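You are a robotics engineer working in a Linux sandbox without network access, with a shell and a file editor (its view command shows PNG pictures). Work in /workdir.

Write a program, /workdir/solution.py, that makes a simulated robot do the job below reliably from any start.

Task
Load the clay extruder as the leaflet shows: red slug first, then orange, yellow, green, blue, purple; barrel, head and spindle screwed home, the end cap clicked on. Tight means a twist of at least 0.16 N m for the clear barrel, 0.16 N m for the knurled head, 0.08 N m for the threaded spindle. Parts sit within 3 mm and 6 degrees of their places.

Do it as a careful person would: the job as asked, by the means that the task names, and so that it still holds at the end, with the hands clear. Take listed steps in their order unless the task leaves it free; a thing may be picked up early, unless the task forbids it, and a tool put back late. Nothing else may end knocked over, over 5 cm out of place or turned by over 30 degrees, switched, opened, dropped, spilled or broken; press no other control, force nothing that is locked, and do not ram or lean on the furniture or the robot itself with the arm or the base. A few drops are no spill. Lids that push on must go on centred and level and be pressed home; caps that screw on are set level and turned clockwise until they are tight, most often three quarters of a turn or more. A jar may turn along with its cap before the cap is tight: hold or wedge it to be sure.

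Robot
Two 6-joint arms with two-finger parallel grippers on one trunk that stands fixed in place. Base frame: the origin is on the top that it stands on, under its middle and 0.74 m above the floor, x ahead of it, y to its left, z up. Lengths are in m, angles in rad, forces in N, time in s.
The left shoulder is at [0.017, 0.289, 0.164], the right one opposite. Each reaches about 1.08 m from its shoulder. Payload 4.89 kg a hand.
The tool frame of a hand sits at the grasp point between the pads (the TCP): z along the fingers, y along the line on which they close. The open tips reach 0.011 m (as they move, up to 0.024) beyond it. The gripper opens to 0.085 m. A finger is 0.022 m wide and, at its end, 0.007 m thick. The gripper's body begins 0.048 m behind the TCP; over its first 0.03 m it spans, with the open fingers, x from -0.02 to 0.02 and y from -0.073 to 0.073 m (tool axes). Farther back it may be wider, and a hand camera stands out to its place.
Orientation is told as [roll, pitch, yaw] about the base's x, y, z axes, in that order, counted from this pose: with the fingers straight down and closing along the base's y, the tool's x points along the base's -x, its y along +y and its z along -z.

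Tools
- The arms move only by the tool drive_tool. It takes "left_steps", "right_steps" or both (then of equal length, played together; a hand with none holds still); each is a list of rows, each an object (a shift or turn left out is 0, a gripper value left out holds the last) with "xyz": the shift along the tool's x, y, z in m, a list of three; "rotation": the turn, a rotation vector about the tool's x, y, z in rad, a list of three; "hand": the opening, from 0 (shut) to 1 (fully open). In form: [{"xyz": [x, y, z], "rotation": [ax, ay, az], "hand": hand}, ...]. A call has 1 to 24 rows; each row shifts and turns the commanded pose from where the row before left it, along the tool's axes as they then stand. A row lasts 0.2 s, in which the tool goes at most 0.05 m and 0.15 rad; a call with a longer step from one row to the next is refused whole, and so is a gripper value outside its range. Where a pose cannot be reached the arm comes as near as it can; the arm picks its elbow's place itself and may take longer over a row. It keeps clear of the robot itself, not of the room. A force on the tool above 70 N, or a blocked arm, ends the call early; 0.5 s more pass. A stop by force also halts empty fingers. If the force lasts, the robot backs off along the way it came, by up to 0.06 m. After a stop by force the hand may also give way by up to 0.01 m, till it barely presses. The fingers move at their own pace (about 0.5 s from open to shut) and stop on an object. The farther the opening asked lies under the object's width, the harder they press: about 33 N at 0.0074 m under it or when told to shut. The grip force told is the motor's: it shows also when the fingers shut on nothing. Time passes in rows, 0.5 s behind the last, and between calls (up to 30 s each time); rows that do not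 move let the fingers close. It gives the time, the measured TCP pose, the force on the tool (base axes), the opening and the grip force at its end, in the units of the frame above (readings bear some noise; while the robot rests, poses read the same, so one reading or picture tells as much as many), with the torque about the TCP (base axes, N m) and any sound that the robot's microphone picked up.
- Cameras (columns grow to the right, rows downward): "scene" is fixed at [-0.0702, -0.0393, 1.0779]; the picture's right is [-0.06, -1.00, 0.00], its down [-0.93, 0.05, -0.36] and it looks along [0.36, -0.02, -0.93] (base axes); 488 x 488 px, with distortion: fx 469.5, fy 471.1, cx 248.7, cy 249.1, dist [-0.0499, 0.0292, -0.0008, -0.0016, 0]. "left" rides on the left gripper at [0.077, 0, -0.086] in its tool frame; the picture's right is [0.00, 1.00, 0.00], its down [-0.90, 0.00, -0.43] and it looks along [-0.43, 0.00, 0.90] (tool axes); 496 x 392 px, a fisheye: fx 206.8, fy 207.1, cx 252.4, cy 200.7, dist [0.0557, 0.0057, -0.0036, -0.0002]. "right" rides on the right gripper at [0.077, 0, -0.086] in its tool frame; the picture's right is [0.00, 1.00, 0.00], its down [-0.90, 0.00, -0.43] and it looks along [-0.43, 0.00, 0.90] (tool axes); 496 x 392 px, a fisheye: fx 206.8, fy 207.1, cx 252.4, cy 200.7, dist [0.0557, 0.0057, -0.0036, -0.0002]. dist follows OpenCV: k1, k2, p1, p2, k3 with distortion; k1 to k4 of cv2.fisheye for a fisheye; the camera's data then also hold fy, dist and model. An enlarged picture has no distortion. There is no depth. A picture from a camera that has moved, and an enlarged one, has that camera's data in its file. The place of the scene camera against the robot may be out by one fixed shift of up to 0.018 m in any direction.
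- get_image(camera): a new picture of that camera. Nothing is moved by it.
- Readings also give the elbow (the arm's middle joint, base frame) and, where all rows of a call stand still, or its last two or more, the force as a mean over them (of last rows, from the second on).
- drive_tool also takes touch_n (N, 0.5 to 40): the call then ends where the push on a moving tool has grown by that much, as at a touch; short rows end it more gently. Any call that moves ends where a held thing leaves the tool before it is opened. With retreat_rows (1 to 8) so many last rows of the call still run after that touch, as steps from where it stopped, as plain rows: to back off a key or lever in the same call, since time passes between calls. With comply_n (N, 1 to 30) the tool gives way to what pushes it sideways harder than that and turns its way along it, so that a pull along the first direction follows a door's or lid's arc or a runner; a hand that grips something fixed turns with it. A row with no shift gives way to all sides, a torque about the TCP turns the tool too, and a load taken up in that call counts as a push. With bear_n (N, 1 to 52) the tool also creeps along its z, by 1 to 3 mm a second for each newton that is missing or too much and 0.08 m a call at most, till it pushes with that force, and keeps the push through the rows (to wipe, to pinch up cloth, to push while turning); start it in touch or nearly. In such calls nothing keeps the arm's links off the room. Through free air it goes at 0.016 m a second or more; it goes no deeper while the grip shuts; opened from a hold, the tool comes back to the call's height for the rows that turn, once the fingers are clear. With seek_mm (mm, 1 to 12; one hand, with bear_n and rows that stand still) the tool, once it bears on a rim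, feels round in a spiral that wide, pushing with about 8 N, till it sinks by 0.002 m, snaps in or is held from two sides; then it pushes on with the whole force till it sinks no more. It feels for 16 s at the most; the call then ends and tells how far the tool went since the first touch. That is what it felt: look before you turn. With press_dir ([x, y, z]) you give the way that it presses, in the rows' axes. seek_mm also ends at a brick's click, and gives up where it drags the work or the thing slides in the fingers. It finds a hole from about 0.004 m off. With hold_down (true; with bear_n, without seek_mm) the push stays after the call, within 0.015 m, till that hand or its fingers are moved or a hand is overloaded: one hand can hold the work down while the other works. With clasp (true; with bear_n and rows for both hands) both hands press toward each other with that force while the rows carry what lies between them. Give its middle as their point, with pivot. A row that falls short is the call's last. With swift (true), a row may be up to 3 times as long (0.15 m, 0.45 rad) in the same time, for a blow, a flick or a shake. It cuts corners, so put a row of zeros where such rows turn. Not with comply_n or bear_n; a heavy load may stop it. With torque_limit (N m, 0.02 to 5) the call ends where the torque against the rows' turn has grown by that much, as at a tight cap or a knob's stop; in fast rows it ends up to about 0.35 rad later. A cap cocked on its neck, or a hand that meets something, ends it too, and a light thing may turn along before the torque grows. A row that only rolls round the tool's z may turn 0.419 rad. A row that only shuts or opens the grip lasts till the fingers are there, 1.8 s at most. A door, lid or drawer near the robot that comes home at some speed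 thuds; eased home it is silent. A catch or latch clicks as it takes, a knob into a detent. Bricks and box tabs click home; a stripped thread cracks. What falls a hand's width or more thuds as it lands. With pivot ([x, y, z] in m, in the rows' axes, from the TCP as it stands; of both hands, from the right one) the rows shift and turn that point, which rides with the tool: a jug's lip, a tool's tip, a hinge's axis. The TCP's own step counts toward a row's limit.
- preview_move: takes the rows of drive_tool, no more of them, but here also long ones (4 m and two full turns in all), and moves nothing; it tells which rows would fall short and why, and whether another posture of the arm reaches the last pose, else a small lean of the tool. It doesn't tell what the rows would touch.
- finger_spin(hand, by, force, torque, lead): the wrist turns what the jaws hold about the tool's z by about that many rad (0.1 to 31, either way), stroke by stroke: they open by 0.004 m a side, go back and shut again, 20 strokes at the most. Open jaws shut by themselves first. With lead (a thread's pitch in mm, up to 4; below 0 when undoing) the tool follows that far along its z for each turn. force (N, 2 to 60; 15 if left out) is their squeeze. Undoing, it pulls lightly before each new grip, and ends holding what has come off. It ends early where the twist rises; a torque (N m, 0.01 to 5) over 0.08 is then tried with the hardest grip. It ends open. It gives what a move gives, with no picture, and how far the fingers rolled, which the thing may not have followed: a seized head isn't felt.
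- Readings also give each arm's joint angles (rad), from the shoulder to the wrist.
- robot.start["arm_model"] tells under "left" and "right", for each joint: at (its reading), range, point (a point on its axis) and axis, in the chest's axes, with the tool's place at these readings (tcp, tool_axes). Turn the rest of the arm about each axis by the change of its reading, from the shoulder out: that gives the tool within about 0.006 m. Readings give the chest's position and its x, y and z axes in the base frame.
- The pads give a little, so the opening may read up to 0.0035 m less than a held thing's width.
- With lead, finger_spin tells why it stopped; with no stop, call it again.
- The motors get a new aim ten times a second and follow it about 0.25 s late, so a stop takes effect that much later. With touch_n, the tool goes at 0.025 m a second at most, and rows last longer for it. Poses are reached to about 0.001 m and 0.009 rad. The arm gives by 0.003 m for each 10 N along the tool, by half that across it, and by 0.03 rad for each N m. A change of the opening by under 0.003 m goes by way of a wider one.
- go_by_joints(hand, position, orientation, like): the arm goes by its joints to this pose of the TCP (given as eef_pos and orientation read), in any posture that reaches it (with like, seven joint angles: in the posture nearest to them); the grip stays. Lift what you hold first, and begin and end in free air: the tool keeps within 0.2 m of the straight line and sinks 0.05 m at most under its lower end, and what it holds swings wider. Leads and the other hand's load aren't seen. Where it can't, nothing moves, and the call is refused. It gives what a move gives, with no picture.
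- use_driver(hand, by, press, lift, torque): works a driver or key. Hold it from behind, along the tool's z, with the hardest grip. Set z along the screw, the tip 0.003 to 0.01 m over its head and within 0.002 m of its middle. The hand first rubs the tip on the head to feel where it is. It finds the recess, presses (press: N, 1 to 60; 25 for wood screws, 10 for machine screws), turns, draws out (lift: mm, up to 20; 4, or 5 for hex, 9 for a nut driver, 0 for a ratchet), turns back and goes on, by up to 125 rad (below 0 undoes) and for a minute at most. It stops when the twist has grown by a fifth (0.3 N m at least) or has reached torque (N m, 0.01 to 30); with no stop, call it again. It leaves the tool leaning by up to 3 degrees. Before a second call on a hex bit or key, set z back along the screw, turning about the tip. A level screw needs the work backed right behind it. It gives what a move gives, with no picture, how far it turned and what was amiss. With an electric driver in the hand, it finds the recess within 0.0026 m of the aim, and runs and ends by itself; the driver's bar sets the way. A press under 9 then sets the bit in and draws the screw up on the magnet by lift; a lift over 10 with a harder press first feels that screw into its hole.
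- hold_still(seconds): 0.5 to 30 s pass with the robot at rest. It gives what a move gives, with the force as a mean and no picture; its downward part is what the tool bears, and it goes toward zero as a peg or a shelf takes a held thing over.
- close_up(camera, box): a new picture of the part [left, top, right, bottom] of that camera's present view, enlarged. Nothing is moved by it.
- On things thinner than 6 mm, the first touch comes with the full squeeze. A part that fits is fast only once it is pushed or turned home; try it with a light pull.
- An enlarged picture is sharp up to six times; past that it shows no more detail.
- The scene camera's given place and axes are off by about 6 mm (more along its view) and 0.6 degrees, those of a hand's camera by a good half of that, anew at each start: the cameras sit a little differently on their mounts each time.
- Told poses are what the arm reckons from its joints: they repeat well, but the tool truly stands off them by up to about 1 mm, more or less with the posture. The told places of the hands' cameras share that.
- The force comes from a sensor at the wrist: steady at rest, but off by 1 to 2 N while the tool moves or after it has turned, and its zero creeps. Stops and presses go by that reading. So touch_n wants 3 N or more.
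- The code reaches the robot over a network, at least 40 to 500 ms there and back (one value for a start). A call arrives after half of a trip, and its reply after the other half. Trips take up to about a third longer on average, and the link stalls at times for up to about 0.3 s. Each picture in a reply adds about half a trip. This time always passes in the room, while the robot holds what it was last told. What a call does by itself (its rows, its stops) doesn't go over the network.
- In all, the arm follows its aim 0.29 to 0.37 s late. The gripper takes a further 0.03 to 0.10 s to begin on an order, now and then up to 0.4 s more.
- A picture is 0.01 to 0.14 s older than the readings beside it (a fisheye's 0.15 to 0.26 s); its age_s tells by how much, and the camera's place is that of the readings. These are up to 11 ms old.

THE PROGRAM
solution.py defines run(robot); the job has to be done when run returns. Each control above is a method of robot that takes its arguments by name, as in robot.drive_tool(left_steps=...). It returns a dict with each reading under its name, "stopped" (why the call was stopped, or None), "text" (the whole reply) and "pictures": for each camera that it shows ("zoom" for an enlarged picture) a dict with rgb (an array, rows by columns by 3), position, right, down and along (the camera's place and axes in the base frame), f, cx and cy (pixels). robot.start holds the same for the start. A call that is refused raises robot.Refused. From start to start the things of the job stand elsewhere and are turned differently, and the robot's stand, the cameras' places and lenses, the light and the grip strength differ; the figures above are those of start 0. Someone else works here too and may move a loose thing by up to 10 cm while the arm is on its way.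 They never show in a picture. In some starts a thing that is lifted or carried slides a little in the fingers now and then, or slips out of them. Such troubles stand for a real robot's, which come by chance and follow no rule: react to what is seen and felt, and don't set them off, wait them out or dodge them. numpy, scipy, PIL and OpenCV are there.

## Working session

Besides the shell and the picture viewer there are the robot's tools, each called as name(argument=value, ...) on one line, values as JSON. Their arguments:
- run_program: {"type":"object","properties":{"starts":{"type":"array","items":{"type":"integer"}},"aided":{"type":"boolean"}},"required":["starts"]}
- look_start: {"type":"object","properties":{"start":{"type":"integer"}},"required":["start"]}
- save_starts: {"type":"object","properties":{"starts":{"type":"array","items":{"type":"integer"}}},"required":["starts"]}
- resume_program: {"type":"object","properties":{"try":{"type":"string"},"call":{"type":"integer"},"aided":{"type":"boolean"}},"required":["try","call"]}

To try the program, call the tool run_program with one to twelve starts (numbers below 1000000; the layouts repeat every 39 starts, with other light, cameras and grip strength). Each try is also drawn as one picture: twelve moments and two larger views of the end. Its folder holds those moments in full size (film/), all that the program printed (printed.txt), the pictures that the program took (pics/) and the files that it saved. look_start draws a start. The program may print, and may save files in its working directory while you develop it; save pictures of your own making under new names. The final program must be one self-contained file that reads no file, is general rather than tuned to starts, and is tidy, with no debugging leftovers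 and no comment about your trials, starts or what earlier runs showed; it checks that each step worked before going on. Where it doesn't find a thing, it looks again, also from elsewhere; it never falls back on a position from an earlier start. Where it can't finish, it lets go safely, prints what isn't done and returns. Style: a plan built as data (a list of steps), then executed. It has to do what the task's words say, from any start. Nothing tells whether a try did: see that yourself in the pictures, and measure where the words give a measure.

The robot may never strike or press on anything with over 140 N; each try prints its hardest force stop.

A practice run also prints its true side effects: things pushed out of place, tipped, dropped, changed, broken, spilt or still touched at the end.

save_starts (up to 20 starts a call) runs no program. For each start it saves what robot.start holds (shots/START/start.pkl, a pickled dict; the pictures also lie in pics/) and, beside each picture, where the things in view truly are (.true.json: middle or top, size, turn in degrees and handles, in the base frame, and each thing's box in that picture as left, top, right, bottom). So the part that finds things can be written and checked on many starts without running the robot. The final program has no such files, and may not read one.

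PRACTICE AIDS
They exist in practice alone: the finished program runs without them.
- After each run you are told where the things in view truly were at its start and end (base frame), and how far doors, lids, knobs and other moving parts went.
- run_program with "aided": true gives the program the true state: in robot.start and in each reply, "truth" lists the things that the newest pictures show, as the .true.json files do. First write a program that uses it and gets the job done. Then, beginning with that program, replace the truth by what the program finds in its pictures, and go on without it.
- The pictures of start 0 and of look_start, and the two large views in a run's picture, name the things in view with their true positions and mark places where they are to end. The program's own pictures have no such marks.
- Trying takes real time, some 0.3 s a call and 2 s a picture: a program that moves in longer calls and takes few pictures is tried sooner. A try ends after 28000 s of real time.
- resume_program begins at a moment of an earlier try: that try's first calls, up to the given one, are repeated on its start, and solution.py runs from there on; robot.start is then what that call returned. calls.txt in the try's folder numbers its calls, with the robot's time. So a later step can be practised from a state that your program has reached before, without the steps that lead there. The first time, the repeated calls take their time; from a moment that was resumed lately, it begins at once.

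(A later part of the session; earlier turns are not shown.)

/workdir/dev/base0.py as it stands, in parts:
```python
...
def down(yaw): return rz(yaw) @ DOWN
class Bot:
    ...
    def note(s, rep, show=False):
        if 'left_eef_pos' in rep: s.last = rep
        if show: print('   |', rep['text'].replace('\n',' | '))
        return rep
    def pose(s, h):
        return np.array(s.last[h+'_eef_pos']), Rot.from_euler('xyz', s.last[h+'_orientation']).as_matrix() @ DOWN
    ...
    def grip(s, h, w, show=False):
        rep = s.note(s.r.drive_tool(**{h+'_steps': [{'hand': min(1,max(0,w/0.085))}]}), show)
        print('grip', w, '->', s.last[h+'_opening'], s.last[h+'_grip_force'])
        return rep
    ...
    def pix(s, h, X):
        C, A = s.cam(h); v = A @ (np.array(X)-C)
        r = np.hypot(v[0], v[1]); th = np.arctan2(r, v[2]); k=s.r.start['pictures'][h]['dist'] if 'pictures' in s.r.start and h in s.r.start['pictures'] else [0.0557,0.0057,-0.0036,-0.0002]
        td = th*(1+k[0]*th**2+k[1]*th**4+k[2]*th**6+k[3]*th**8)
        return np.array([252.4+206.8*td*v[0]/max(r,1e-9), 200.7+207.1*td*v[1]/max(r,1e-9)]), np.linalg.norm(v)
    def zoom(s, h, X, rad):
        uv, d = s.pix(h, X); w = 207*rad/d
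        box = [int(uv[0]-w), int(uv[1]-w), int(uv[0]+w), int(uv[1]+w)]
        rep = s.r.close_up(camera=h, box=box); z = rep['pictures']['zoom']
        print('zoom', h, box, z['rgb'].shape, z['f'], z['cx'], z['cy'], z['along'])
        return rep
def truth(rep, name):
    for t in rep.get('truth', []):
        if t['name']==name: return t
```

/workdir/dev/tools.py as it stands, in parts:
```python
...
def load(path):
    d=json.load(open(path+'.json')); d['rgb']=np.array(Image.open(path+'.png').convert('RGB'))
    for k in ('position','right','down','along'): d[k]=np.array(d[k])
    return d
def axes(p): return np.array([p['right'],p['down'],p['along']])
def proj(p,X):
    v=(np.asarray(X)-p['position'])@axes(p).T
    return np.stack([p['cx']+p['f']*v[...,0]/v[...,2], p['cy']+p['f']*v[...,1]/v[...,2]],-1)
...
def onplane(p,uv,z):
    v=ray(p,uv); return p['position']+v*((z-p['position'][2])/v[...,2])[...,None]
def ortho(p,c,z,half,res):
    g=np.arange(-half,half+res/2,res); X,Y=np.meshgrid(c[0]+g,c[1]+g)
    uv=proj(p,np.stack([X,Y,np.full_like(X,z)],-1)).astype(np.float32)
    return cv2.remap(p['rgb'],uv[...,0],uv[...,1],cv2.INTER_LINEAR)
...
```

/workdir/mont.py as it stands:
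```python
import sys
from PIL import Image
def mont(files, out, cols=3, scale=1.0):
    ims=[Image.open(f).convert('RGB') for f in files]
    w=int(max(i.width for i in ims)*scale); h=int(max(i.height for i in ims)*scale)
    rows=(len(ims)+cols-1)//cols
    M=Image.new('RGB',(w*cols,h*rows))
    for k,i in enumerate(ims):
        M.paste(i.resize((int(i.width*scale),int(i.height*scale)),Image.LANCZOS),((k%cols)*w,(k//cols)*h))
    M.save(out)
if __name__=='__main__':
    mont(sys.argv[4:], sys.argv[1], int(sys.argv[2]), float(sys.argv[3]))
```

```bash
cd /workdir; R=$(ls -d runs/* | tail -1); echo $R; grep -v zoom $R/printed.txt | cut -c1-120 | sed -n 3,48p; python3 mont.py tmp/a.png 6 0.6 $(ls $R/pics/*.png | tail -n +4)
```

```text
runs/005_start0
go right [ 0.35 -0.35  0.3 ] -> [ 0.35   -0.3503  0.3   ] [-0.002, -0.004, 0.0] t 6.8 F [0.3, -0.6, 0.1] op 0.0851
go right [ 0.208 -0.048  0.26 ] -> [ 0.2065 -0.048   0.2612] [-0.002, -0.002, 0.0] t 9.5 F [0.3, -0.6, -0.1] op 0.0851
go right [ 0.208 -0.048  0.26 ] -> [ 0.2093 -0.0481  0.2601] [0.0, 0.0, 0.0] t 10.4 F [0.1, -0.6, 0.1] op 0.0851
go right [ 0.208 -0.048  0.26 ] -> [ 0.2085 -0.0474  0.26  ] [-0.002, -0.002, -1.199] t 13.2 F [0.5, -0.6, 0.6] op 0.085
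go right [ 0.208 -0.048  0.26 ] -> [ 0.2082 -0.0473  0.2604] [0.004, -0.002, 1.201] t 17.6 F [0.4, -0.6, 0.1] op 0.0851
go right [ 0.208 -0.048  0.15 ] -> [ 0.2081 -0.0486  0.15  ] [0.0, -0.001, 1.201] t 19.2 F [0.2, -0.6, 0.5] op 0.0851
go right [ 0.208 -0.048  0.15 ] -> [ 0.2079 -0.0476  0.1498] [0.0, -0.003, -0.002] t 22.0 F [0.3, -0.1, 0.0] op 0.0851
go right [ 0.208 -0.048  0.15 ] -> [ 0.2079 -0.0475  0.1497] [-0.002, 0.002, -1.203] t 24.6 F [0.1, -0.2, 0.3] op 0.0851
go right [ 0.208 -0.048  0.15 ] -> [ 0.2084 -0.0474  0.1496] [0.0, 0.002, 0.002] t 27.6 F [0.8, -0.6, -0.1] op 0.0851
go right [ 0.208 -0.048  0.095] -> [ 0.2076 -0.0493  0.0951] [-0.002, 0.002, 0.0] t 28.9 F [0.3, -0.8, 0.5] op 0.0851
go right [ 0.208 -0.048  0.16 ] -> [ 0.2076 -0.0479  0.1602] [0.004, -0.002, 0.0] t 30.2 F [0.7, -0.9, -0.2] op 0.0851
settling tests
go right [ 0.258 -0.048  0.18 ] -> [ 0.2584 -0.0472  0.1797] [0.002, 0.002, 0.0] t 31.4 F [-0.1, -0.3, 0.1] op 0.0851
go right [ 0.208 -0.048  0.14 ] -> [ 0.2081 -0.0484  0.1399] [-0.002, -0.003, -0.002] t 32.6 F [1.0, -0.3, 0.5] op 0.085
go right [ 0.208 -0.048  0.14 ] -> [ 0.2083 -0.0484  0.14  ] [-0.002, -0.002, -0.002] t 33.5 F [1.2, -0.1, 0.2] op 0.085
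go right [ 0.208 -0.048  0.14 ] -> [ 0.2074 -0.0475  0.1399] [-0.002, -0.002, 0.0] t 34.5 F [0.6, -0.6, 1.0] op 0.0851
go right [ 0.208 -0.048  0.14 ] -> [ 0.2084 -0.0486  0.1409] [-0.002, -0.002, -0.002] t 35.4 F [0.3, -0.4, -0.1] op 0.08
[ 0.2084 -0.0486  0.1409] [-0.002, -0.002, -0.002]
[ 0.2084 -0.0486  0.1409] [-0.002, -0.002, -0.002]
go right [ 0.258 -0.018  0.18 ] -> [ 0.2581 -0.0172  0.1795] [-0.002, 0.009, 0.009] t 39.1 F [0.1, -0.7, 0.3] op 0.0851
go right [ 0.208 -0.048  0.14 ] -> [ 0.208  -0.0477  0.1399] [0.009, -0.004, -0.002] t 40.2 F [0.5, -0.2, 0.0] op 0.0851
go right [ 0.208 -0.048  0.14 ] -> [ 0.2082 -0.0476  0.1398] [-0.002, -0.002, 0.0] t 41.2 F [1.1, -0.5, 0.8] op 0.0851
go right [ 0.208 -0.048  0.14 ] -> [ 0.2083 -0.0487  0.1397] [-0.002, -0.002, 0.0] t 42.1 F [0.5, -1.0, 0.1] op 0.0851
go right [ 0.208 -0.048  0.14 ] -> [ 0.2074 -0.0475  0.1398] [-0.002, -0.002, 0.0] t 43.0 F [0.7, -0.5, 0.5] op 0.0851
[ 0.2074 -0.0475  0.1398] [-0.002, -0.002, 0.0]
[ 0.2074 -0.0475  0.1398] [-0.002, -0.002, 0.0]
go right [0.258 0.012 0.18 ] -> [0.2586 0.0121 0.1798] [-0.002, 0.008, 0.0] t 46.9 F [0.5, -0.9, 0.8] op 0.0851
go right [ 0.208 -0.048  0.14 ] -> [ 0.2079 -0.0482  0.1401] [0.009, -0.003, -0.002] t 48.2 F [0.2, -0.6, 0.5] op 0.0851
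go right [ 0.208 -0.048  0.14 ] -> [ 0.2074 -0.0483  0.14  ] [-0.002, -0.002, -0.002] t 49.2 F [1.0, -0.3, 0.5] op 0.085
go right [ 0.208 -0.048  0.14 ] -> [ 0.2085 -0.0478  0.1398] [-0.002, -0.002, -0.002] t 50.2 F [0.3, -0.2, 0.7] op 0.085
go right [ 0.208 -0.048  0.14 ] -> [ 0.2083 -0.0486  0.1399] [0.0, 0.007, 0.009] t 51.1 F [0.4, -0.5, 0.1] op 0.0851
[ 0.2083 -0.0486  0.1398] [0.0, 0.007, 0.007]
[ 0.2083 -0.0486  0.1399] [0.0, 0.007, 0.007]
0.0003 [ 0.2073 -0.0482  0.1398] [0.0, 0.007, 0.007] 54.6
0.0003 [ 0.2074 -0.0482  0.1398] [0.0, 0.007, 0.007] 55.5
0.0003 [ 0.2074 -0.0482  0.1398] [0.0, 0.007, 0.007] 56.5
0.0003 [ 0.2074 -0.0482  0.1398] [0.0, 0.007, 0.007] 57.4
0.0003 [ 0.2062 -0.0484  0.1399] [0.0, 0.007, 0.007] 58.4
-0.0003 [ 0.2063 -0.0484  0.1399] [0.0, 0.007, 0.007] 59.3
-0.0003 [ 0.2074 -0.0483  0.1399] [0.0, 0.007, 0.007] 60.3
-0.0003 [ 0.2074 -0.0483  0.1398] [0.0, 0.007, 0.007] 61.2
-0.0003 [ 0.2074 -0.0483  0.1399] [0.0, 0.007, 0.007] 62.2
-0.0003 [ 0.2074 -0.0483  0.1399] [0.0, 0.007, 0.007] 63.1
-0.0003 [ 0.2083 -0.0485  0.1397] [0.0, 0.007, 0.007] 64.0
grip 0.085 -> 0.0851 0.0
grip 0.06 -> 0.0602 0.0
```

View /workdir/tmp/a.png

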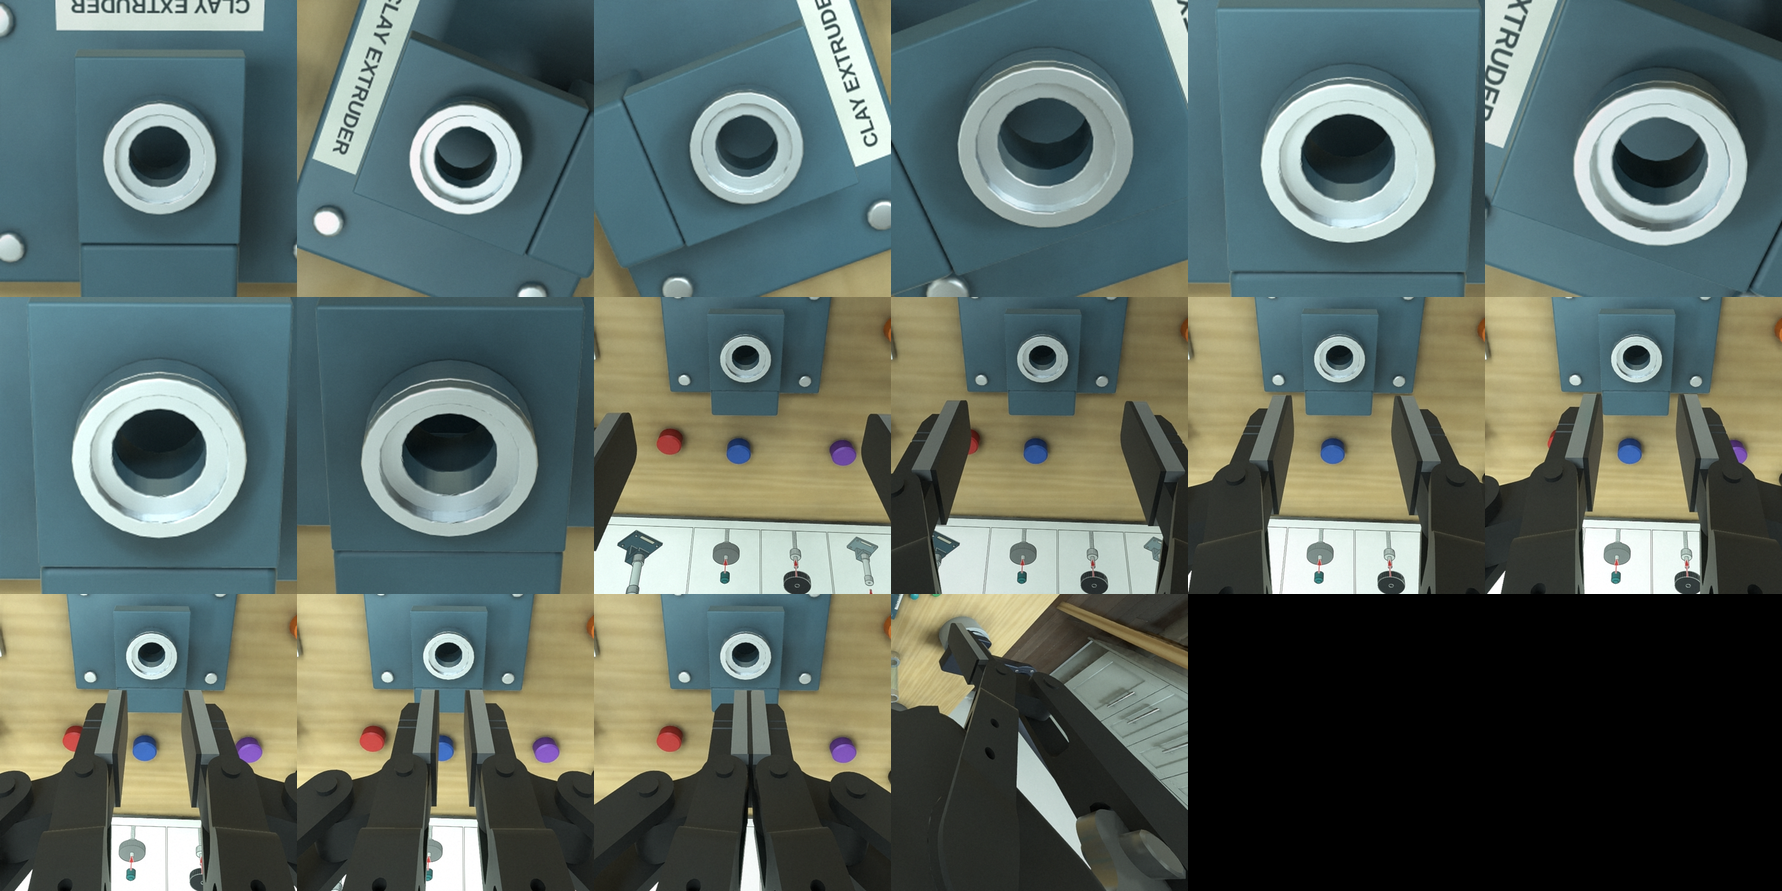

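```bash
cd /workdir; cat >> dev/tools.py <<'EOF'
from scipy.spatial.transform import Rotation as Rot
def fixcam(p,x):
    q=dict(p); A=axes(p); q['position']=p['position']+x[:3]@A
    A2=Rot.from_rotvec(x[3:6]).as_matrix().T@A
    q['right'],q['down'],q['along']=A2; return q
def edges(p,c,r,band,n=90):
    a=np.linspace(0,2*np.pi,n,endpoint=False); d=np.stack([np.cos(a),np.sin(a),0*a],1)
    s=np.linspace(-band,band,41)
    X=c+d[:,None]*(r+s)[None,:,None]; uv=proj(p,X).astype(np.float32)
    im=cv2.GaussianBlur(p['rgb'].astype(np.float32),(0,0),1.0)
    v=cv2.remap(im,uv[...,0],uv[...,1],cv2.INTER_LINEAR)
    g=np.linalg.norm(v[:,2:]-v[:,:-2],axis=2); k=np.clip(g.argmax(1),1,37); i=np.arange(n)
    den=g[i,k-1]-2*g[i,k]+g[i,k+1]; o=np.clip(0.5*(g[i,k-1]-g[i,k+1])/np.minimum(den,-1e-6),-1,1)
    return proj(p,c+d*(r+s[k+1]+o*(s[1]-s[0]))[:,None])
EOF
python3 - <<'EOF'
import sys,glob; sys.path.insert(0,'dev')
from tools import *
fs=sorted(glob.glob('runs/005_start0/pics/*zoom.png'))
ps=[load(f[:-4]) for f in fs[:8]]
x=np.array([0,0,0,0,0,0,.208,-.048,.06,.0148,.0082,0.056])
for band in (0.003,0.002,0.001,0.0007):
    E=[(edges(fixcam(p,x),x[6:9],x[9],band),edges(fixcam(p,x),np.r_[x[6:8],x[11]],x[10],band)) for p in ps]
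    def res(x):
        o=[]
        for p,(e,e2) in zip(ps,E):
            q=fixcam(p,x)
            o.append(np.linalg.norm(onplane(q,e,x[8])[:,:2]-x[6:8],axis=1)-x[9])
            o.append(np.linalg.norm(onplane(q,e2,x[11])[:,:2]-x[6:8],axis=1)-x[10])
        return np.r_[np.concatenate(o)*1e4, x[:3]/0.003, x[3:6]/0.006]
    r=least_squares(res,x,loss='soft_l1',x_scale=1e-3); x=r.x
    print(band,x*1000,np.median(abs(r.fun))/10)
np.save('tmp/cal0r.npy',x)
for p,(e,e2) in zip(ps,E):
    q=fixcam(p,x); P=onplane(q,e,x[8])[:,:2]
    rr=least_squares(lambda c:(np.linalg.norm(P-c[:2],axis=1)-c[2])*1e4,np.r_[x[6:8],x[9]],loss='soft_l1',x_scale=1e-3); print((rr.x-np.r_[x[6:8],0])*1000)
EOF
```

```text
0.003 [ -54.3508   20.4877   38.3298   21.2228  377.1048 -794.7806  209.319   -48.7639   43.4359   13.7679    7.9879   38.2175] 0.7947787305916508
0.002 [ -48.9745   -6.4921   86.8012   24.8476  335.0246 -715.9258  209.8395  -48.6393   -9.4922   13.5525    7.9091  -15.1138] 0.49858944499860414
0.001 [ -48.8983   -6.6863   88.6906   26.1847  336.2456 -719.6694  209.9541  -48.6426  -11.0653   13.5206    7.8828  -16.1434] 0.3960826561355958
0.0007 [ -48.6396   -8.0039   91.8085   26.9322  335.5201 -718.8812  209.9469  -48.6501  -14.2772   13.5418    7.8715  -19.1403] 0.3710987574848503
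[-0.1981 -0.128  13.9318]
[ 0.1124  0.0067 13.3243]
[ 0.1774 -0.2687 13.9147]
[ 0.1524 -0.4675 13.7369]
[ 0.0565  0.0083 13.0514]
[-0.1149 -0.0053 13.1432]
[ 0.0918  0.0584 13.2406]
[ 0.2067  0.1565 13.3717]
```

```bash
cd /workdir; python3 - <<'EOF'
import sys,glob; sys.path.insert(0,'dev')
from tools import *
fs=sorted(glob.glob('runs/005_start0/pics/*zoom.png'))
ps=[load(f[:-4]) for f in fs[:8]]
x=np.array([0,0,0,0,0,0,.208,-.048,.06,.0148,.0082,0.056])
for band in (0.003,0.002,0.001,0.0007):
    E=[(edges(fixcam(p,x),x[6:9],x[9],band),edges(fixcam(p,x),np.r_[x[6:8],x[11]],x[10],band)) for p in ps]
    def res(x):
        o=[]
        for p,(e,e2) in zip(ps,E):
            q=fixcam(p,x)
            o.append(np.linalg.norm(onplane(q,e,x[8])[:,:2]-x[6:8],axis=1)-x[9])
            o.append(np.linalg.norm(onplane(q,e2,x[11])[:,:2]-x[6:8],axis=1)-x[10])
        o=np.concatenate(o)/1e-4; o=o/(1+o*o)**0.45
        return np.r_[o*0.2, x[:3]/0.003, x[3:6]/0.006]
    r=least_squares(res,x,x_scale=1e-3); x=r.x
    print(band,x*1000,np.median(abs(r.fun))/2)
np.save('tmp/cal0r.npy',x)
out=[]
for p,(e,e2) in zip(ps,E):
    q=fixcam(p,x); P=onplane(q,e,x[8])[:,:2]
    rr=least_squares(lambda c:(np.linalg.norm(P-c[:2],axis=1)-c[2])*1e4,np.r_[x[6:8],x[9]],loss='cauchy',x_scale=1e-3); print((rr.x-np.r_[x[6:8],0])*1000)
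    im=p['rgb'].copy()
    for u,v in np.r_[e,e2]: cv2.circle(im,(int(round(u)),int(round(v))),1,(255,0,0),-1)
    out.append(im[80:420,80:420])
Image.fromarray(np.vstack([np.hstack(out[:4]),np.hstack(out[4:])])).save('tmp/a.png')
EOF
```

```text
0.003 [ -0.0169   0.854    0.3169  -2.224   -1.4744  -0.7504 208.9442 -48.6457  63.1414  14.0285   8.6497  56.4155] 0.12466666014214736
0.002 [  0.0345   1.2727   0.4679  -1.3572  -2.0475  -1.087  209.1289 -48.6074  64.6735  13.1686   8.6466  56.6584] 0.1186171780234343
0.001 [  0.0114   1.0778   0.3449  -1.6811  -2.0395  -1.0479 209.1179 -48.5945  64.0994  13.1091   8.6593  56.3873] 0.11374268141097599
0.0007 [  0.2614   1.0459   0.3233  -2.1521  -2.9984  -1.6249 209.2407 -48.5663  64.0229  13.1477   8.657   56.2586] 0.11064107802021472
[ 0.0083 -0.5477 13.0259]
[ 0.3422 -0.5348 13.1336]
[-0.4491  0.2818 13.2487]
[-0.1414 -0.126  13.2886]
[ 0.0812 -0.0585 13.245 ]
[ 0.0254 -0.0426 13.1394]
[-0.0398 -0.1597 13.1956]
[ 0.3361  0.1167 13.3279]
```

View /workdir/tmp/a.png

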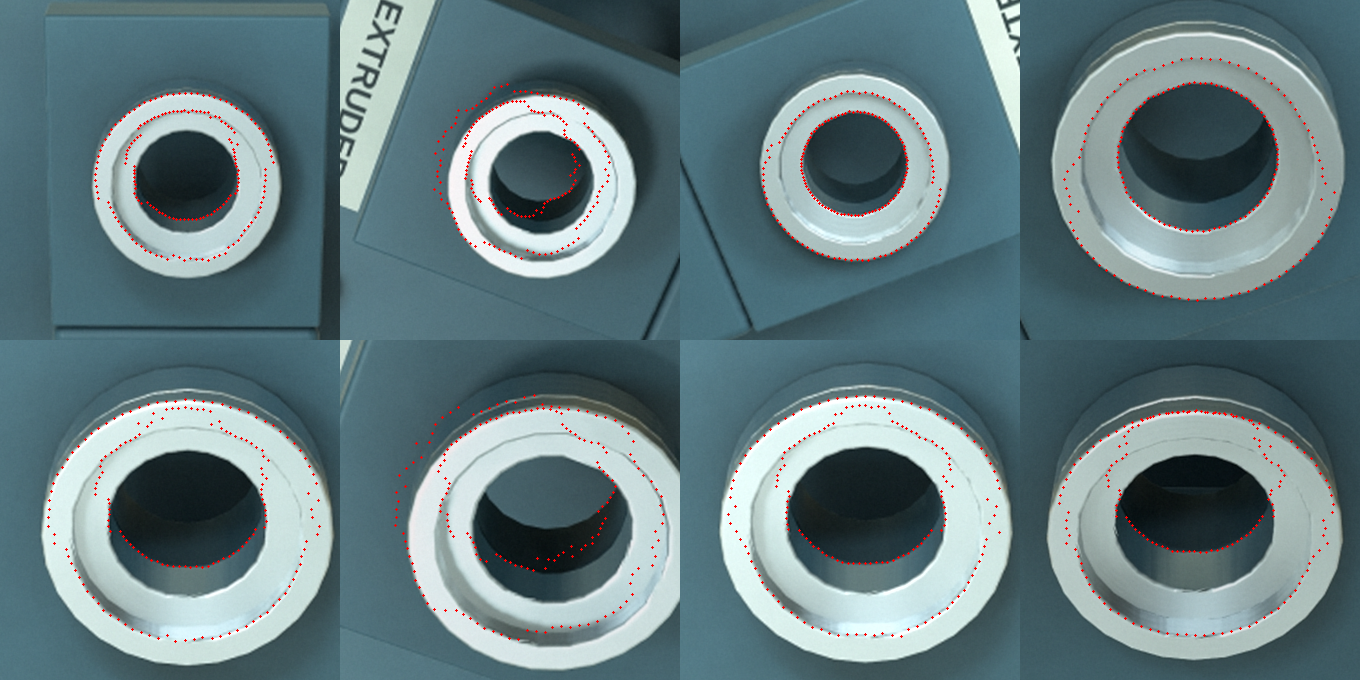

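```bash
cd /workdir; cat >> dev/tools.py <<'EOF'
def field(im, eps=3.0, blur=1.0):
    im=cv2.GaussianBlur(im.astype(np.float32),(0,0),blur)
    gx=cv2.Sobel(im,cv2.CV_32F,1,0)/8; gy=cv2.Sobel(im,cv2.CV_32F,0,1)/8
    xx,yy,xy=(gx*gx).sum(2),(gy*gy).sum(2),(gx*gy).sum(2); d=xx+yy+eps**2
    return (xx-yy)/d,2*xy/d
def ringscore(F,r,w=1.0):
    n=int(r+3*w+1); y,x=np.mgrid[-n:n+1,-n:n+1].astype(np.float32); q=np.hypot(x,y)+1e-6
    k=np.exp(-0.5*((q-r)/w)**2); k/=k.sum()
    return cv2.filter2D(F[0],-1,k*(x*x-y*y)/q**2,borderType=cv2.BORDER_CONSTANT)+cv2.filter2D(F[1],-1,k*2*x*y/q**2,borderType=cv2.BORDER_CONSTANT)
def hough(p,c,r,reach,res=0.00025,sc=(0.94,0.97,1,1.03,1.06)):
    half=r*1.1+reach; F=field(ortho(p,c,c[2],half,res),eps=10); best=(-1,)
    for s in sc:
        S=ringscore(F,r*s/res); j,i=np.unravel_index(S.argmax(),S.shape)
        if S[j,i]>best[0]: best=(S[j,i],np.array([c[0]-half+i*res,c[1]-half+j*res,c[2]]),r*s)
    return best
EOF
python3 - <<'EOF'
import sys,glob; sys.path.insert(0,'dev')
from tools import *
fs=sorted(glob.glob('runs/005_start0/pics/*zoom.png'))
ps=[load(f[:-4]) for f in fs[:8]]
x=np.array([0,0,0,0,0,0,.208,-.048,.06,.0148,.0082,0.056])
E=[]
for p in ps:
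    s,c,r=hough(p,x[6:9],x[9],0.008); s2,c2,r2=hough(p,np.r_[x[6:8],x[11]],x[10],0.008); print(s,c,r,s2,c2,r2)
    E.append((edges(p,c,r,0.0007),edges(p,c2,r2,0.0007)))
def res(x):
    o=[]
    for p,(e,e2) in zip(ps,E):
        q=fixcam(p,x)
        o.append(np.linalg.norm(onplane(q,e,x[8])[:,:2]-x[6:8],axis=1)-x[9])
        o.append(np.linalg.norm(onplane(q,e2,x[11])[:,:2]-x[6:8],axis=1)-x[10])
    o=np.concatenate(o)/3e-4; o=o/(1+o*o)**0.3
    return np.r_[o*0.6, x[:3]/0.003, x[3:6]/0.006]
r=least_squares(res,x,x_scale=1e-3); x=r.x
print(x*1000,np.median(abs(r.fun))/2)
np.save('tmp/cal0r.npy',x)
for p,(e,e2) in zip(ps,E):
    q=fixcam(p,x); P=onplane(q,e,x[8])[:,:2]
    rr=least_squares(lambda c:(np.linalg.norm(P-c[:2],axis=1)-c[2])*1e4,np.r_[x[6:8],x[9]],loss='cauchy',x_scale=1e-3); print((rr.x-np.r_[x[6:8],0])*1000)
EOF
```

```text
0.92874974 [ 0.21   -0.0478  0.06  ] 0.0148 0.94018465 [ 0.2102 -0.0478  0.056 ] 0.0082
0.9320726 [ 0.2135 -0.0488  0.06  ] 0.0148 0.94999516 [ 0.2135 -0.0493  0.056 ] 0.0082
0.9155611 [ 0.2075 -0.0503  0.06  ] 0.0148 0.9315008 [ 0.2075 -0.05    0.056 ] 0.0082
0.81274986 [ 0.2082 -0.05    0.06  ] 0.015244 0.88295794 [ 0.2085 -0.0495  0.056 ] 0.008446
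0.89187014 [ 0.2112 -0.048   0.06  ] 0.0148 0.9398949 [ 0.2115 -0.048   0.056 ] 0.008446
0.9246867 [ 0.213 -0.05   0.06 ] 0.0148 0.9400871 [ 0.2132 -0.0505  0.056 ] 0.008446
0.90991914 [ 0.211  -0.0483  0.06  ] 0.0148 0.93276715 [ 0.2115 -0.0483  0.056 ] 0.008446
0.89999056 [ 0.2125 -0.0485  0.06  ] 0.015244 0.90588355 [ 0.213  -0.0483  0.056 ] 0.008446
[ -1.5573   4.1183  -0.6376   3.2114  -5.193   -1.4778 210.6572 -50.7258  69.2005  14.3413   8.0249  66.2184] 0.08314881670216859
[ 0.0597 -0.1017 14.3376]
[ 0.0211  0.0854 14.2678]
[-0.0536  0.0651 14.3596]
[-0.0616 -0.2629 14.4142]
[ 0.1148  0.1872 14.3726]
[-0.1685  0.0319 14.329 ]
[ 0.0783  0.0209 14.3582]
[ 0.0084  0.0092 14.3348]
```

```bash
cd /workdir; cat >> dev/base0.py <<'EOF'
def brief(rep):
    skip=('t:','left_','right_','chest','right joints','left joints')
    return ' | '.join(l for l in rep['text'].split('\n') if not l.startswith(skip))
class Bot2(Bot):
    def __init__(s, robot):
        super().__init__(robot); s.cmd={h:s.pose(h) for h in ('left','right')}
    def st(s,h,tag,rep):
        print(f"{tag:8s}", s.pose(h)[0], s.last[h+'_orientation'], 't', s.last['t'], 'F', s.last[h+'_wrist_force'],'T',s.last[h+'_torque'], 'op', s.last[h+'_opening'], s.last[h+'_grip_force'], brief(rep))
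    def go(s, h, p, R=None, step=0.04, hand=None, quiet=True, **kw):
        if R is None: R=s.cmd[h][1]
        rows = s.rows(h, p, R, step, hand=hand, start=s.cmd[h])
        while rows:
            rep = s.note(s.r.drive_tool(**{h+'_steps': rows[:24]}, **kw)); rows = rows[24:]
            if rep['stopped']: break
        s.cmd[h]=(np.array(p,float),R)
        off=np.linalg.norm(s.pose(h)[0]-p)>0.003
        if rep['stopped'] or off: s.cmd[h]=s.pose(h)
        if not quiet or off or brief(rep): s.st(h,'go',rep)
        return rep
    def do(s,h,name,**kw):
        rep=s.note(getattr(s.r,name)(**kw)); s.cmd[h]=s.pose(h); s.st(h,name,rep); return rep
    def zoom(s, h, X, rad):
        uv, d = s.pix(h, X); w = 207*rad/d
        box = [max(0,int(uv[0]-w)), max(0,int(uv[1]-w)), min(496,int(uv[0]+w)), min(392,int(uv[1]+w))]
        return s.r.close_up(camera=h, box=box)
    def true(s,*names):
        rep=s.r.get_image(camera='scene')
        for n in names:
            t=truth(rep,n); print('   TRUE',n, t and (t['centre'],t['yaw'],t['tilt'],t['foot_top_z']))
TIP=0.0235
def pick(b,h,xy,top,depth,dia,yaw=0,safe=0.2,tip=TIP):
    b.go(h,[*b.cmd[h][0][:2],max(safe,b.cmd[h][0][2])])
    b.go(h,[*xy,safe],down(yaw),hand=min(1,(dia+0.016)/0.085))
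    z=top-depth+tip
    b.go(h,[*xy,z+0.02]); b.go(h,[*xy,z],step=0.01,quiet=False)
    b.grip(h,0); b.go(h,[*xy,z+0.03],step=0.015); b.go(h,[*xy,safe],quiet=False)
    b.zoom(h,b.pose(h)[0]-[0,0,0.02],0.03)
EOF
cat > dev/e3.py <<'EOF'
def run(robot):
    b = Bot2(robot); h='right'
    T = {t['name']: np.array(t['centre']) for t in robot.start['truth']}
    b.go('left', [0.45,0.2,0.40]); b.go('left', [0.40,0.60,0.45])
    S=np.array([0.2107,-0.0507])
    b.go(h, [0.35,-0.35,0.30]); 
    for w in (0,0.022,0.038,0.055):
        b.go(h,[0.36,-0.30,0.04],hand=w/0.085); b.go(h,[0.36,-0.30,0.0],step=0.002,touch_n=4); b.do(h,'hold_still',seconds=0.5); b.go(h,[0.36,-0.30,0.04])
    b.go(h,[0.36,-0.30,0.2]); b.go(h,[*S,0.2],hand=0.022/0.085)
    b.go(h,[*S,0.105]); b.go(h,[*S,0.07],step=0.002,touch_n=4); b.do(h,'hold_still',seconds=0.5); b.go(h,[*S,0.2])
    pick(b,h,T['brass die'][:2],0.011,0.0065,0.022)
    b.go(h,[*S,0.2]); b.go(h,[*S,0.108]); b.zoom(h,[*S,0.075],0.03)
    b.go(h,[*S,0.08],step=0.002,touch_n=4); b.do(h,'hold_still',seconds=0.5); b.zoom(h,[*S,0.07],0.03)
    b.do(h,'drive_tool',right_steps=[{}]*3,bear_n=8,seek_mm=3); b.zoom(h,[*S,0.07],0.03)
    b.grip(h,0.032); b.go(h,[*S,0.15]); b.zoom(h,[*S,0.07],0.025); b.true('brass die')
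    pick(b,h,T['seal ring'][:2],0.008,0.0055,0.029)
    b.go(h,[*S,0.2]); b.go(h,[*S,0.112]); b.zoom(h,[*S,0.075],0.03)
    b.go(h,[*S,0.08],step=0.002,touch_n=4); b.do(h,'hold_still',seconds=0.5); b.zoom(h,[*S,0.07],0.03)
    b.do(h,'drive_tool',right_steps=[{}]*3,bear_n=8,seek_mm=3); b.zoom(h,[*S,0.07],0.03)
    b.grip(h,0.04); b.go(h,[*S,0.15]); b.zoom(h,[*S,0.07],0.025); b.true('brass die','seal ring')
    pick(b,h,T['clear barrel'][:2],0.111,0.028,0.029,safe=0.25)
    b.zoom(h,b.pose(h)[0]-[0,0,0.07],0.04)
    b.go(h,[*S,0.25]); b.go(h,[*S,0.195]); b.zoom(h,[*S,0.085],0.04)
    b.go(h,[*S,0.15],step=0.002,touch_n=4); b.do(h,'hold_still',seconds=0.5); b.zoom(h,[*S,0.07],0.04); b.true('clear barrel')
    b.do(h,'drive_tool',right_steps=[{}]*3,bear_n=8,seek_mm=3); b.zoom(h,[*S,0.07],0.04); b.true('clear barrel')
EOF
cat dev/base0.py dev/e3.py > solution.py; cat > last.sh <<'EOF'
#!/bin/bash
# usage: last.sh [cols scale] ; prints last run and montages its zooms
R=$(ls -d /workdir/runs/* | tail -1); echo $R
cut -c1-330 $R/printed.txt
python3 /workdir/mont.py /workdir/tmp/a.png ${1:-6} ${2:-0.55} $(ls $R/pics/*zoom.png)
EOF
chmod +x last.sh
```

```text
(no output)
```

run_program(starts=[0])

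```text
start 0: the program crashed; ended at 0 s after 0 calls; force stops 0; side effects: none; picture: runs/006_start0/film.png
truly, at the start (base frame, m): brass die middle [0.221, 0.259, 0.006], turned 63.0 degrees; seal ring middle [0.362, 0.103, 0.004], turned -172.0 degrees; red clay slug middle [0.316, -0.115, 0.006], turned -15.0 degrees; orange clay slug middle [0.211, 0.064, 0.006], turned -71.0 degrees; yellow clay slug middle [0.07, -0.263, 0.006], turned 34.0 degrees; green clay slug middle [0.106, -0.088, 0.006], turned 66.0 degrees; blue clay slug middle [0.326, -0.054, 0.006], turned -92.0 degrees; purple clay slug middle [0.327, 0.038, 0.006], turned -13.0 degrees; white piston middle [0.308, 0.2, 0.008], turned 56.0 degrees; hand wheel middle [0.324, -0.379, 0.006], turned 117.0 degrees; clear barrel middle [0.135, 0.132, 0.056], turned 0.0 degrees; knurled head middle [0.319, 0.334, 0.011], turned 106.0 degrees; threaded spindle middle [0.298, -0.217, 0.058], turned -65.0 degrees; teal end cap middle [0.148, -0.066, 0.008], turned -61.0 degrees; extruder leaflet middle [0.513, -0.102, 0.133], turned -92.0 degrees
truly, at the end (base frame, m): brass die middle [0.221, 0.259, 0.006], turned 63.0 degrees; seal ring middle [0.362, 0.103, 0.004], turned -172.0 degrees; red clay slug middle [0.316, -0.115, 0.006], turned -15.0 degrees; orange clay slug middle [0.211, 0.064, 0.006], turned -71.0 degrees; yellow clay slug middle [0.07, -0.263, 0.006], turned 34.0 degrees; green clay slug middle [0.106, -0.088, 0.006], turned 66.0 degrees; blue clay slug middle [0.326, -0.054, 0.006], turned -92.0 degrees; purple clay slug middle [0.327, 0.038, 0.006], turned -13.0 degrees; white piston middle [0.308, 0.2, 0.008], turned 56.0 degrees; hand wheel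 middle [0.324, -0.379, 0.006], turned 117.0 degrees; clear barrel middle [0.135, 0.132, 0.056], turned 0.0 degrees; knurled head middle [0.319, 0.334, 0.011], turned 106.0 degrees; threaded spindle middle [0.298, -0.217, 0.058], turned -65.0 degrees; teal end cap middle [0.148, -0.066, 0.008], turned -61.0 degrees; extruder leaflet middle [0.513, -0.102, 0.133], turned -92.0 degrees
Traceback (most recent call last):
  File "solution.py", line 99, in run
    T = {t['name']: np.array(t['centre']) for t in robot.start['truth']}
                                                   ~~~~~~~~~~~^^^^^^^^^
KeyError: 'truth'
```

run_program(starts=[0], aided=true)

```text
start 0: the program ran to its end; ended at 141 s after 84 calls; force stops 0; side effects: extruder barrel is still touched; picture: runs/007_start0/film.png
truly, at the start (base frame, m): brass die middle [0.221, 0.259, 0.006], turned 63.0 degrees; seal ring middle [0.362, 0.103, 0.004], turned -172.0 degrees; red clay slug middle [0.316, -0.115, 0.006], turned -15.0 degrees; orange clay slug middle [0.211, 0.064, 0.006], turned -71.0 degrees; yellow clay slug middle [0.07, -0.263, 0.006], turned 34.0 degrees; green clay slug middle [0.106, -0.088, 0.006], turned 66.0 degrees; blue clay slug middle [0.326, -0.054, 0.006], turned -92.0 degrees; purple clay slug middle [0.327, 0.038, 0.006], turned -13.0 degrees; white piston middle [0.308, 0.2, 0.008], turned 56.0 degrees; hand wheel middle [0.324, -0.379, 0.006], turned 117.0 degrees; clear barrel middle [0.135, 0.132, 0.056], turned 0.0 degrees; knurled head middle [0.319, 0.334, 0.011], turned 106.0 degrees; threaded spindle middle [0.298, -0.217, 0.058], turned -65.0 degrees; teal end cap middle [0.148, -0.066, 0.008], turned -61.0 degrees; extruder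 leaflet middle [0.513, -0.102, 0.133], turned -92.0 degrees
truly, at the end (base frame, m): brass die middle [0.221, 0.259, 0.006], turned 63.0 degrees; seal ring middle [0.215, -0.043, 0.065], turned 174.0 degrees; red clay slug middle [0.316, -0.115, 0.006], turned -15.0 degrees; orange clay slug middle [0.211, 0.064, 0.006], turned -71.0 degrees; yellow clay slug middle [0.07, -0.263, 0.006], turned 34.0 degrees; green clay slug middle [0.106, -0.088, 0.006], turned 66.0 degrees; blue clay slug middle [0.326, -0.054, 0.006], turned -92.0 degrees; purple clay slug middle [0.327, 0.038, 0.006], turned -13.0 degrees; white piston middle [0.308, 0.2, 0.008], turned 56.0 degrees; hand wheel middle [0.324, -0.379, 0.006], turned 117.0 degrees; clear barrel middle [0.212, -0.046, 0.118], turned 0.0 degrees; knurled head middle [0.319, 0.334, 0.011], turned 106.0 degrees; threaded spindle middle [0.298, -0.217, 0.058], turned -65.0 degrees; teal end cap middle [0.148, -0.066, 0.008], turned -61.0 degrees; drilled pine block middle [0.298, -0.217, 0.018], turned -65.0 degrees; white glazed tile middle [0.18, -0.25, 0.003], turned -90.0 degrees
, -0.5] T [-0.03, 0.07, 0.01] op 0.04 0.0 stops so far: 1
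   TRUE brass die ([0.221, 0.259, 0.006], 63.0, 0, [0.0, 0.011])
   TRUE seal ring ([0.212, -0.048, 0.066], -179.0, 0, [0.062, 0.07])
go       [ 0.2106 -0.0516  0.2478] [0.001, 0.0, 0.002] t 118.6 F [0.5, -0.4, -1.3] T [0.06, 0.08, -0.01] op 0.04 0.0 stops so far: 1
go       [0.1394 0.1146 0.247 ] [-0.007, -0.003, 0.01] t 120.4 F [0.2, -0.5, -0.5] T [0.08, 0.03, 0.02] op 0.0448 0.0 right hand out of reach, approached as far as the arm can: row 5 (row 5: the arm would meet the other arm; short by 0.017 m and 0.0 rad) | stops so far: 1
go       [0.1344 0.1326 0.1268] [-0.005, -0.002, 0.011] t 121.9 F [0.3, -0.1, 0.0] T [0.04, 0.02, 0.04] op 0.0448 0.1 stops so far: 1
go       [0.1345 0.1332 0.1068] [-0.004, -0.002, 0.011] t 123.0 F [0.4, -0.1, -0.3] T [0.02, 0.06, 0.02] op 0.0448 0.1 stops so far: 1
grip 0 -> 0.0275 32.7
go       [0.1347 0.133  0.1363] [-0.004, -0.002, 0.011] t 125.9 F [1.1, -0.6, -1.3] T [0.1, 0.17, 0.01] op 0.0275 32.3 stops so far: 1
go       [0.1355 0.1325 0.1977] [-0.005, -0.002, 0.011] t 127.1 F [0.3, -0.7, -1.2] T [0.1, 0.05, 0.01] op 0.0275 32.6 right hand out of reach, approached as far as the arm can: row 2 (row 2: the arm would meet the other arm; short by 0.014 m and 0.0 rad) | stops so far: 1
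go       [ 0.2104 -0.0512  0.2497] [-0.004, -0.002, 0.011] t 129.4 F [0.8, 0.5, -1.2] T [-0.08, 0.14, 0.01] op 0.0275 32.6 stops so far: 1
go       [ 0.2104 -0.0505  0.1945] [-0.004, -0.002, 0.011] t 130.5 F [0.8, -0.8, -0.7] T [0.11, 0.12, 0.01] op 0.0275 32.4 stops so far: 1
go       [ 0.2109 -0.0501  0.1771] [-0.005, -0.002, 0.011] t 133.4 F [-0.4, -0.6, 0.7] T [0.04, -0.01, 0.01] op 0.0275 32.6 stops so far: 1 | stopped in row 11 (right hand): the force on the tool changed by as much as was asked; the commanded pose now lies on the row's line, as far along as the tool got
hold_still [ 0.2109 -0.0501  0.1771] [-0.004, -0.002, 0.011] t 134.7 F [-0.8, -0.9, 0.4] T [0.09, -0.08, 0.0] op 0.0275 33.0 stops so far: 1
   TRUE clear barrel ([0.211, -0.051, 0.126], 0.0, 0, [0.07, 0.181])
drive_tool [ 0.2108 -0.0476  0.1694] [0.032, -0.03, 0.01] t 140.5 F [-0.5, 0.3, 1.1] T [-0.01, -0.13, 0.01] op 0.0275 32.6 the right tool went since the first touch: [-0.0004, 0.0024, -0.0075] | stops so far: 1 | stopped in row 3 (right hand): it sank and bears again, or is held from two sides; the commanded pose is now the measured one
   TRUE clear barrel ([0.212, -0.046, 0.118], 0.0, 2, [0.062, 0.175])
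```

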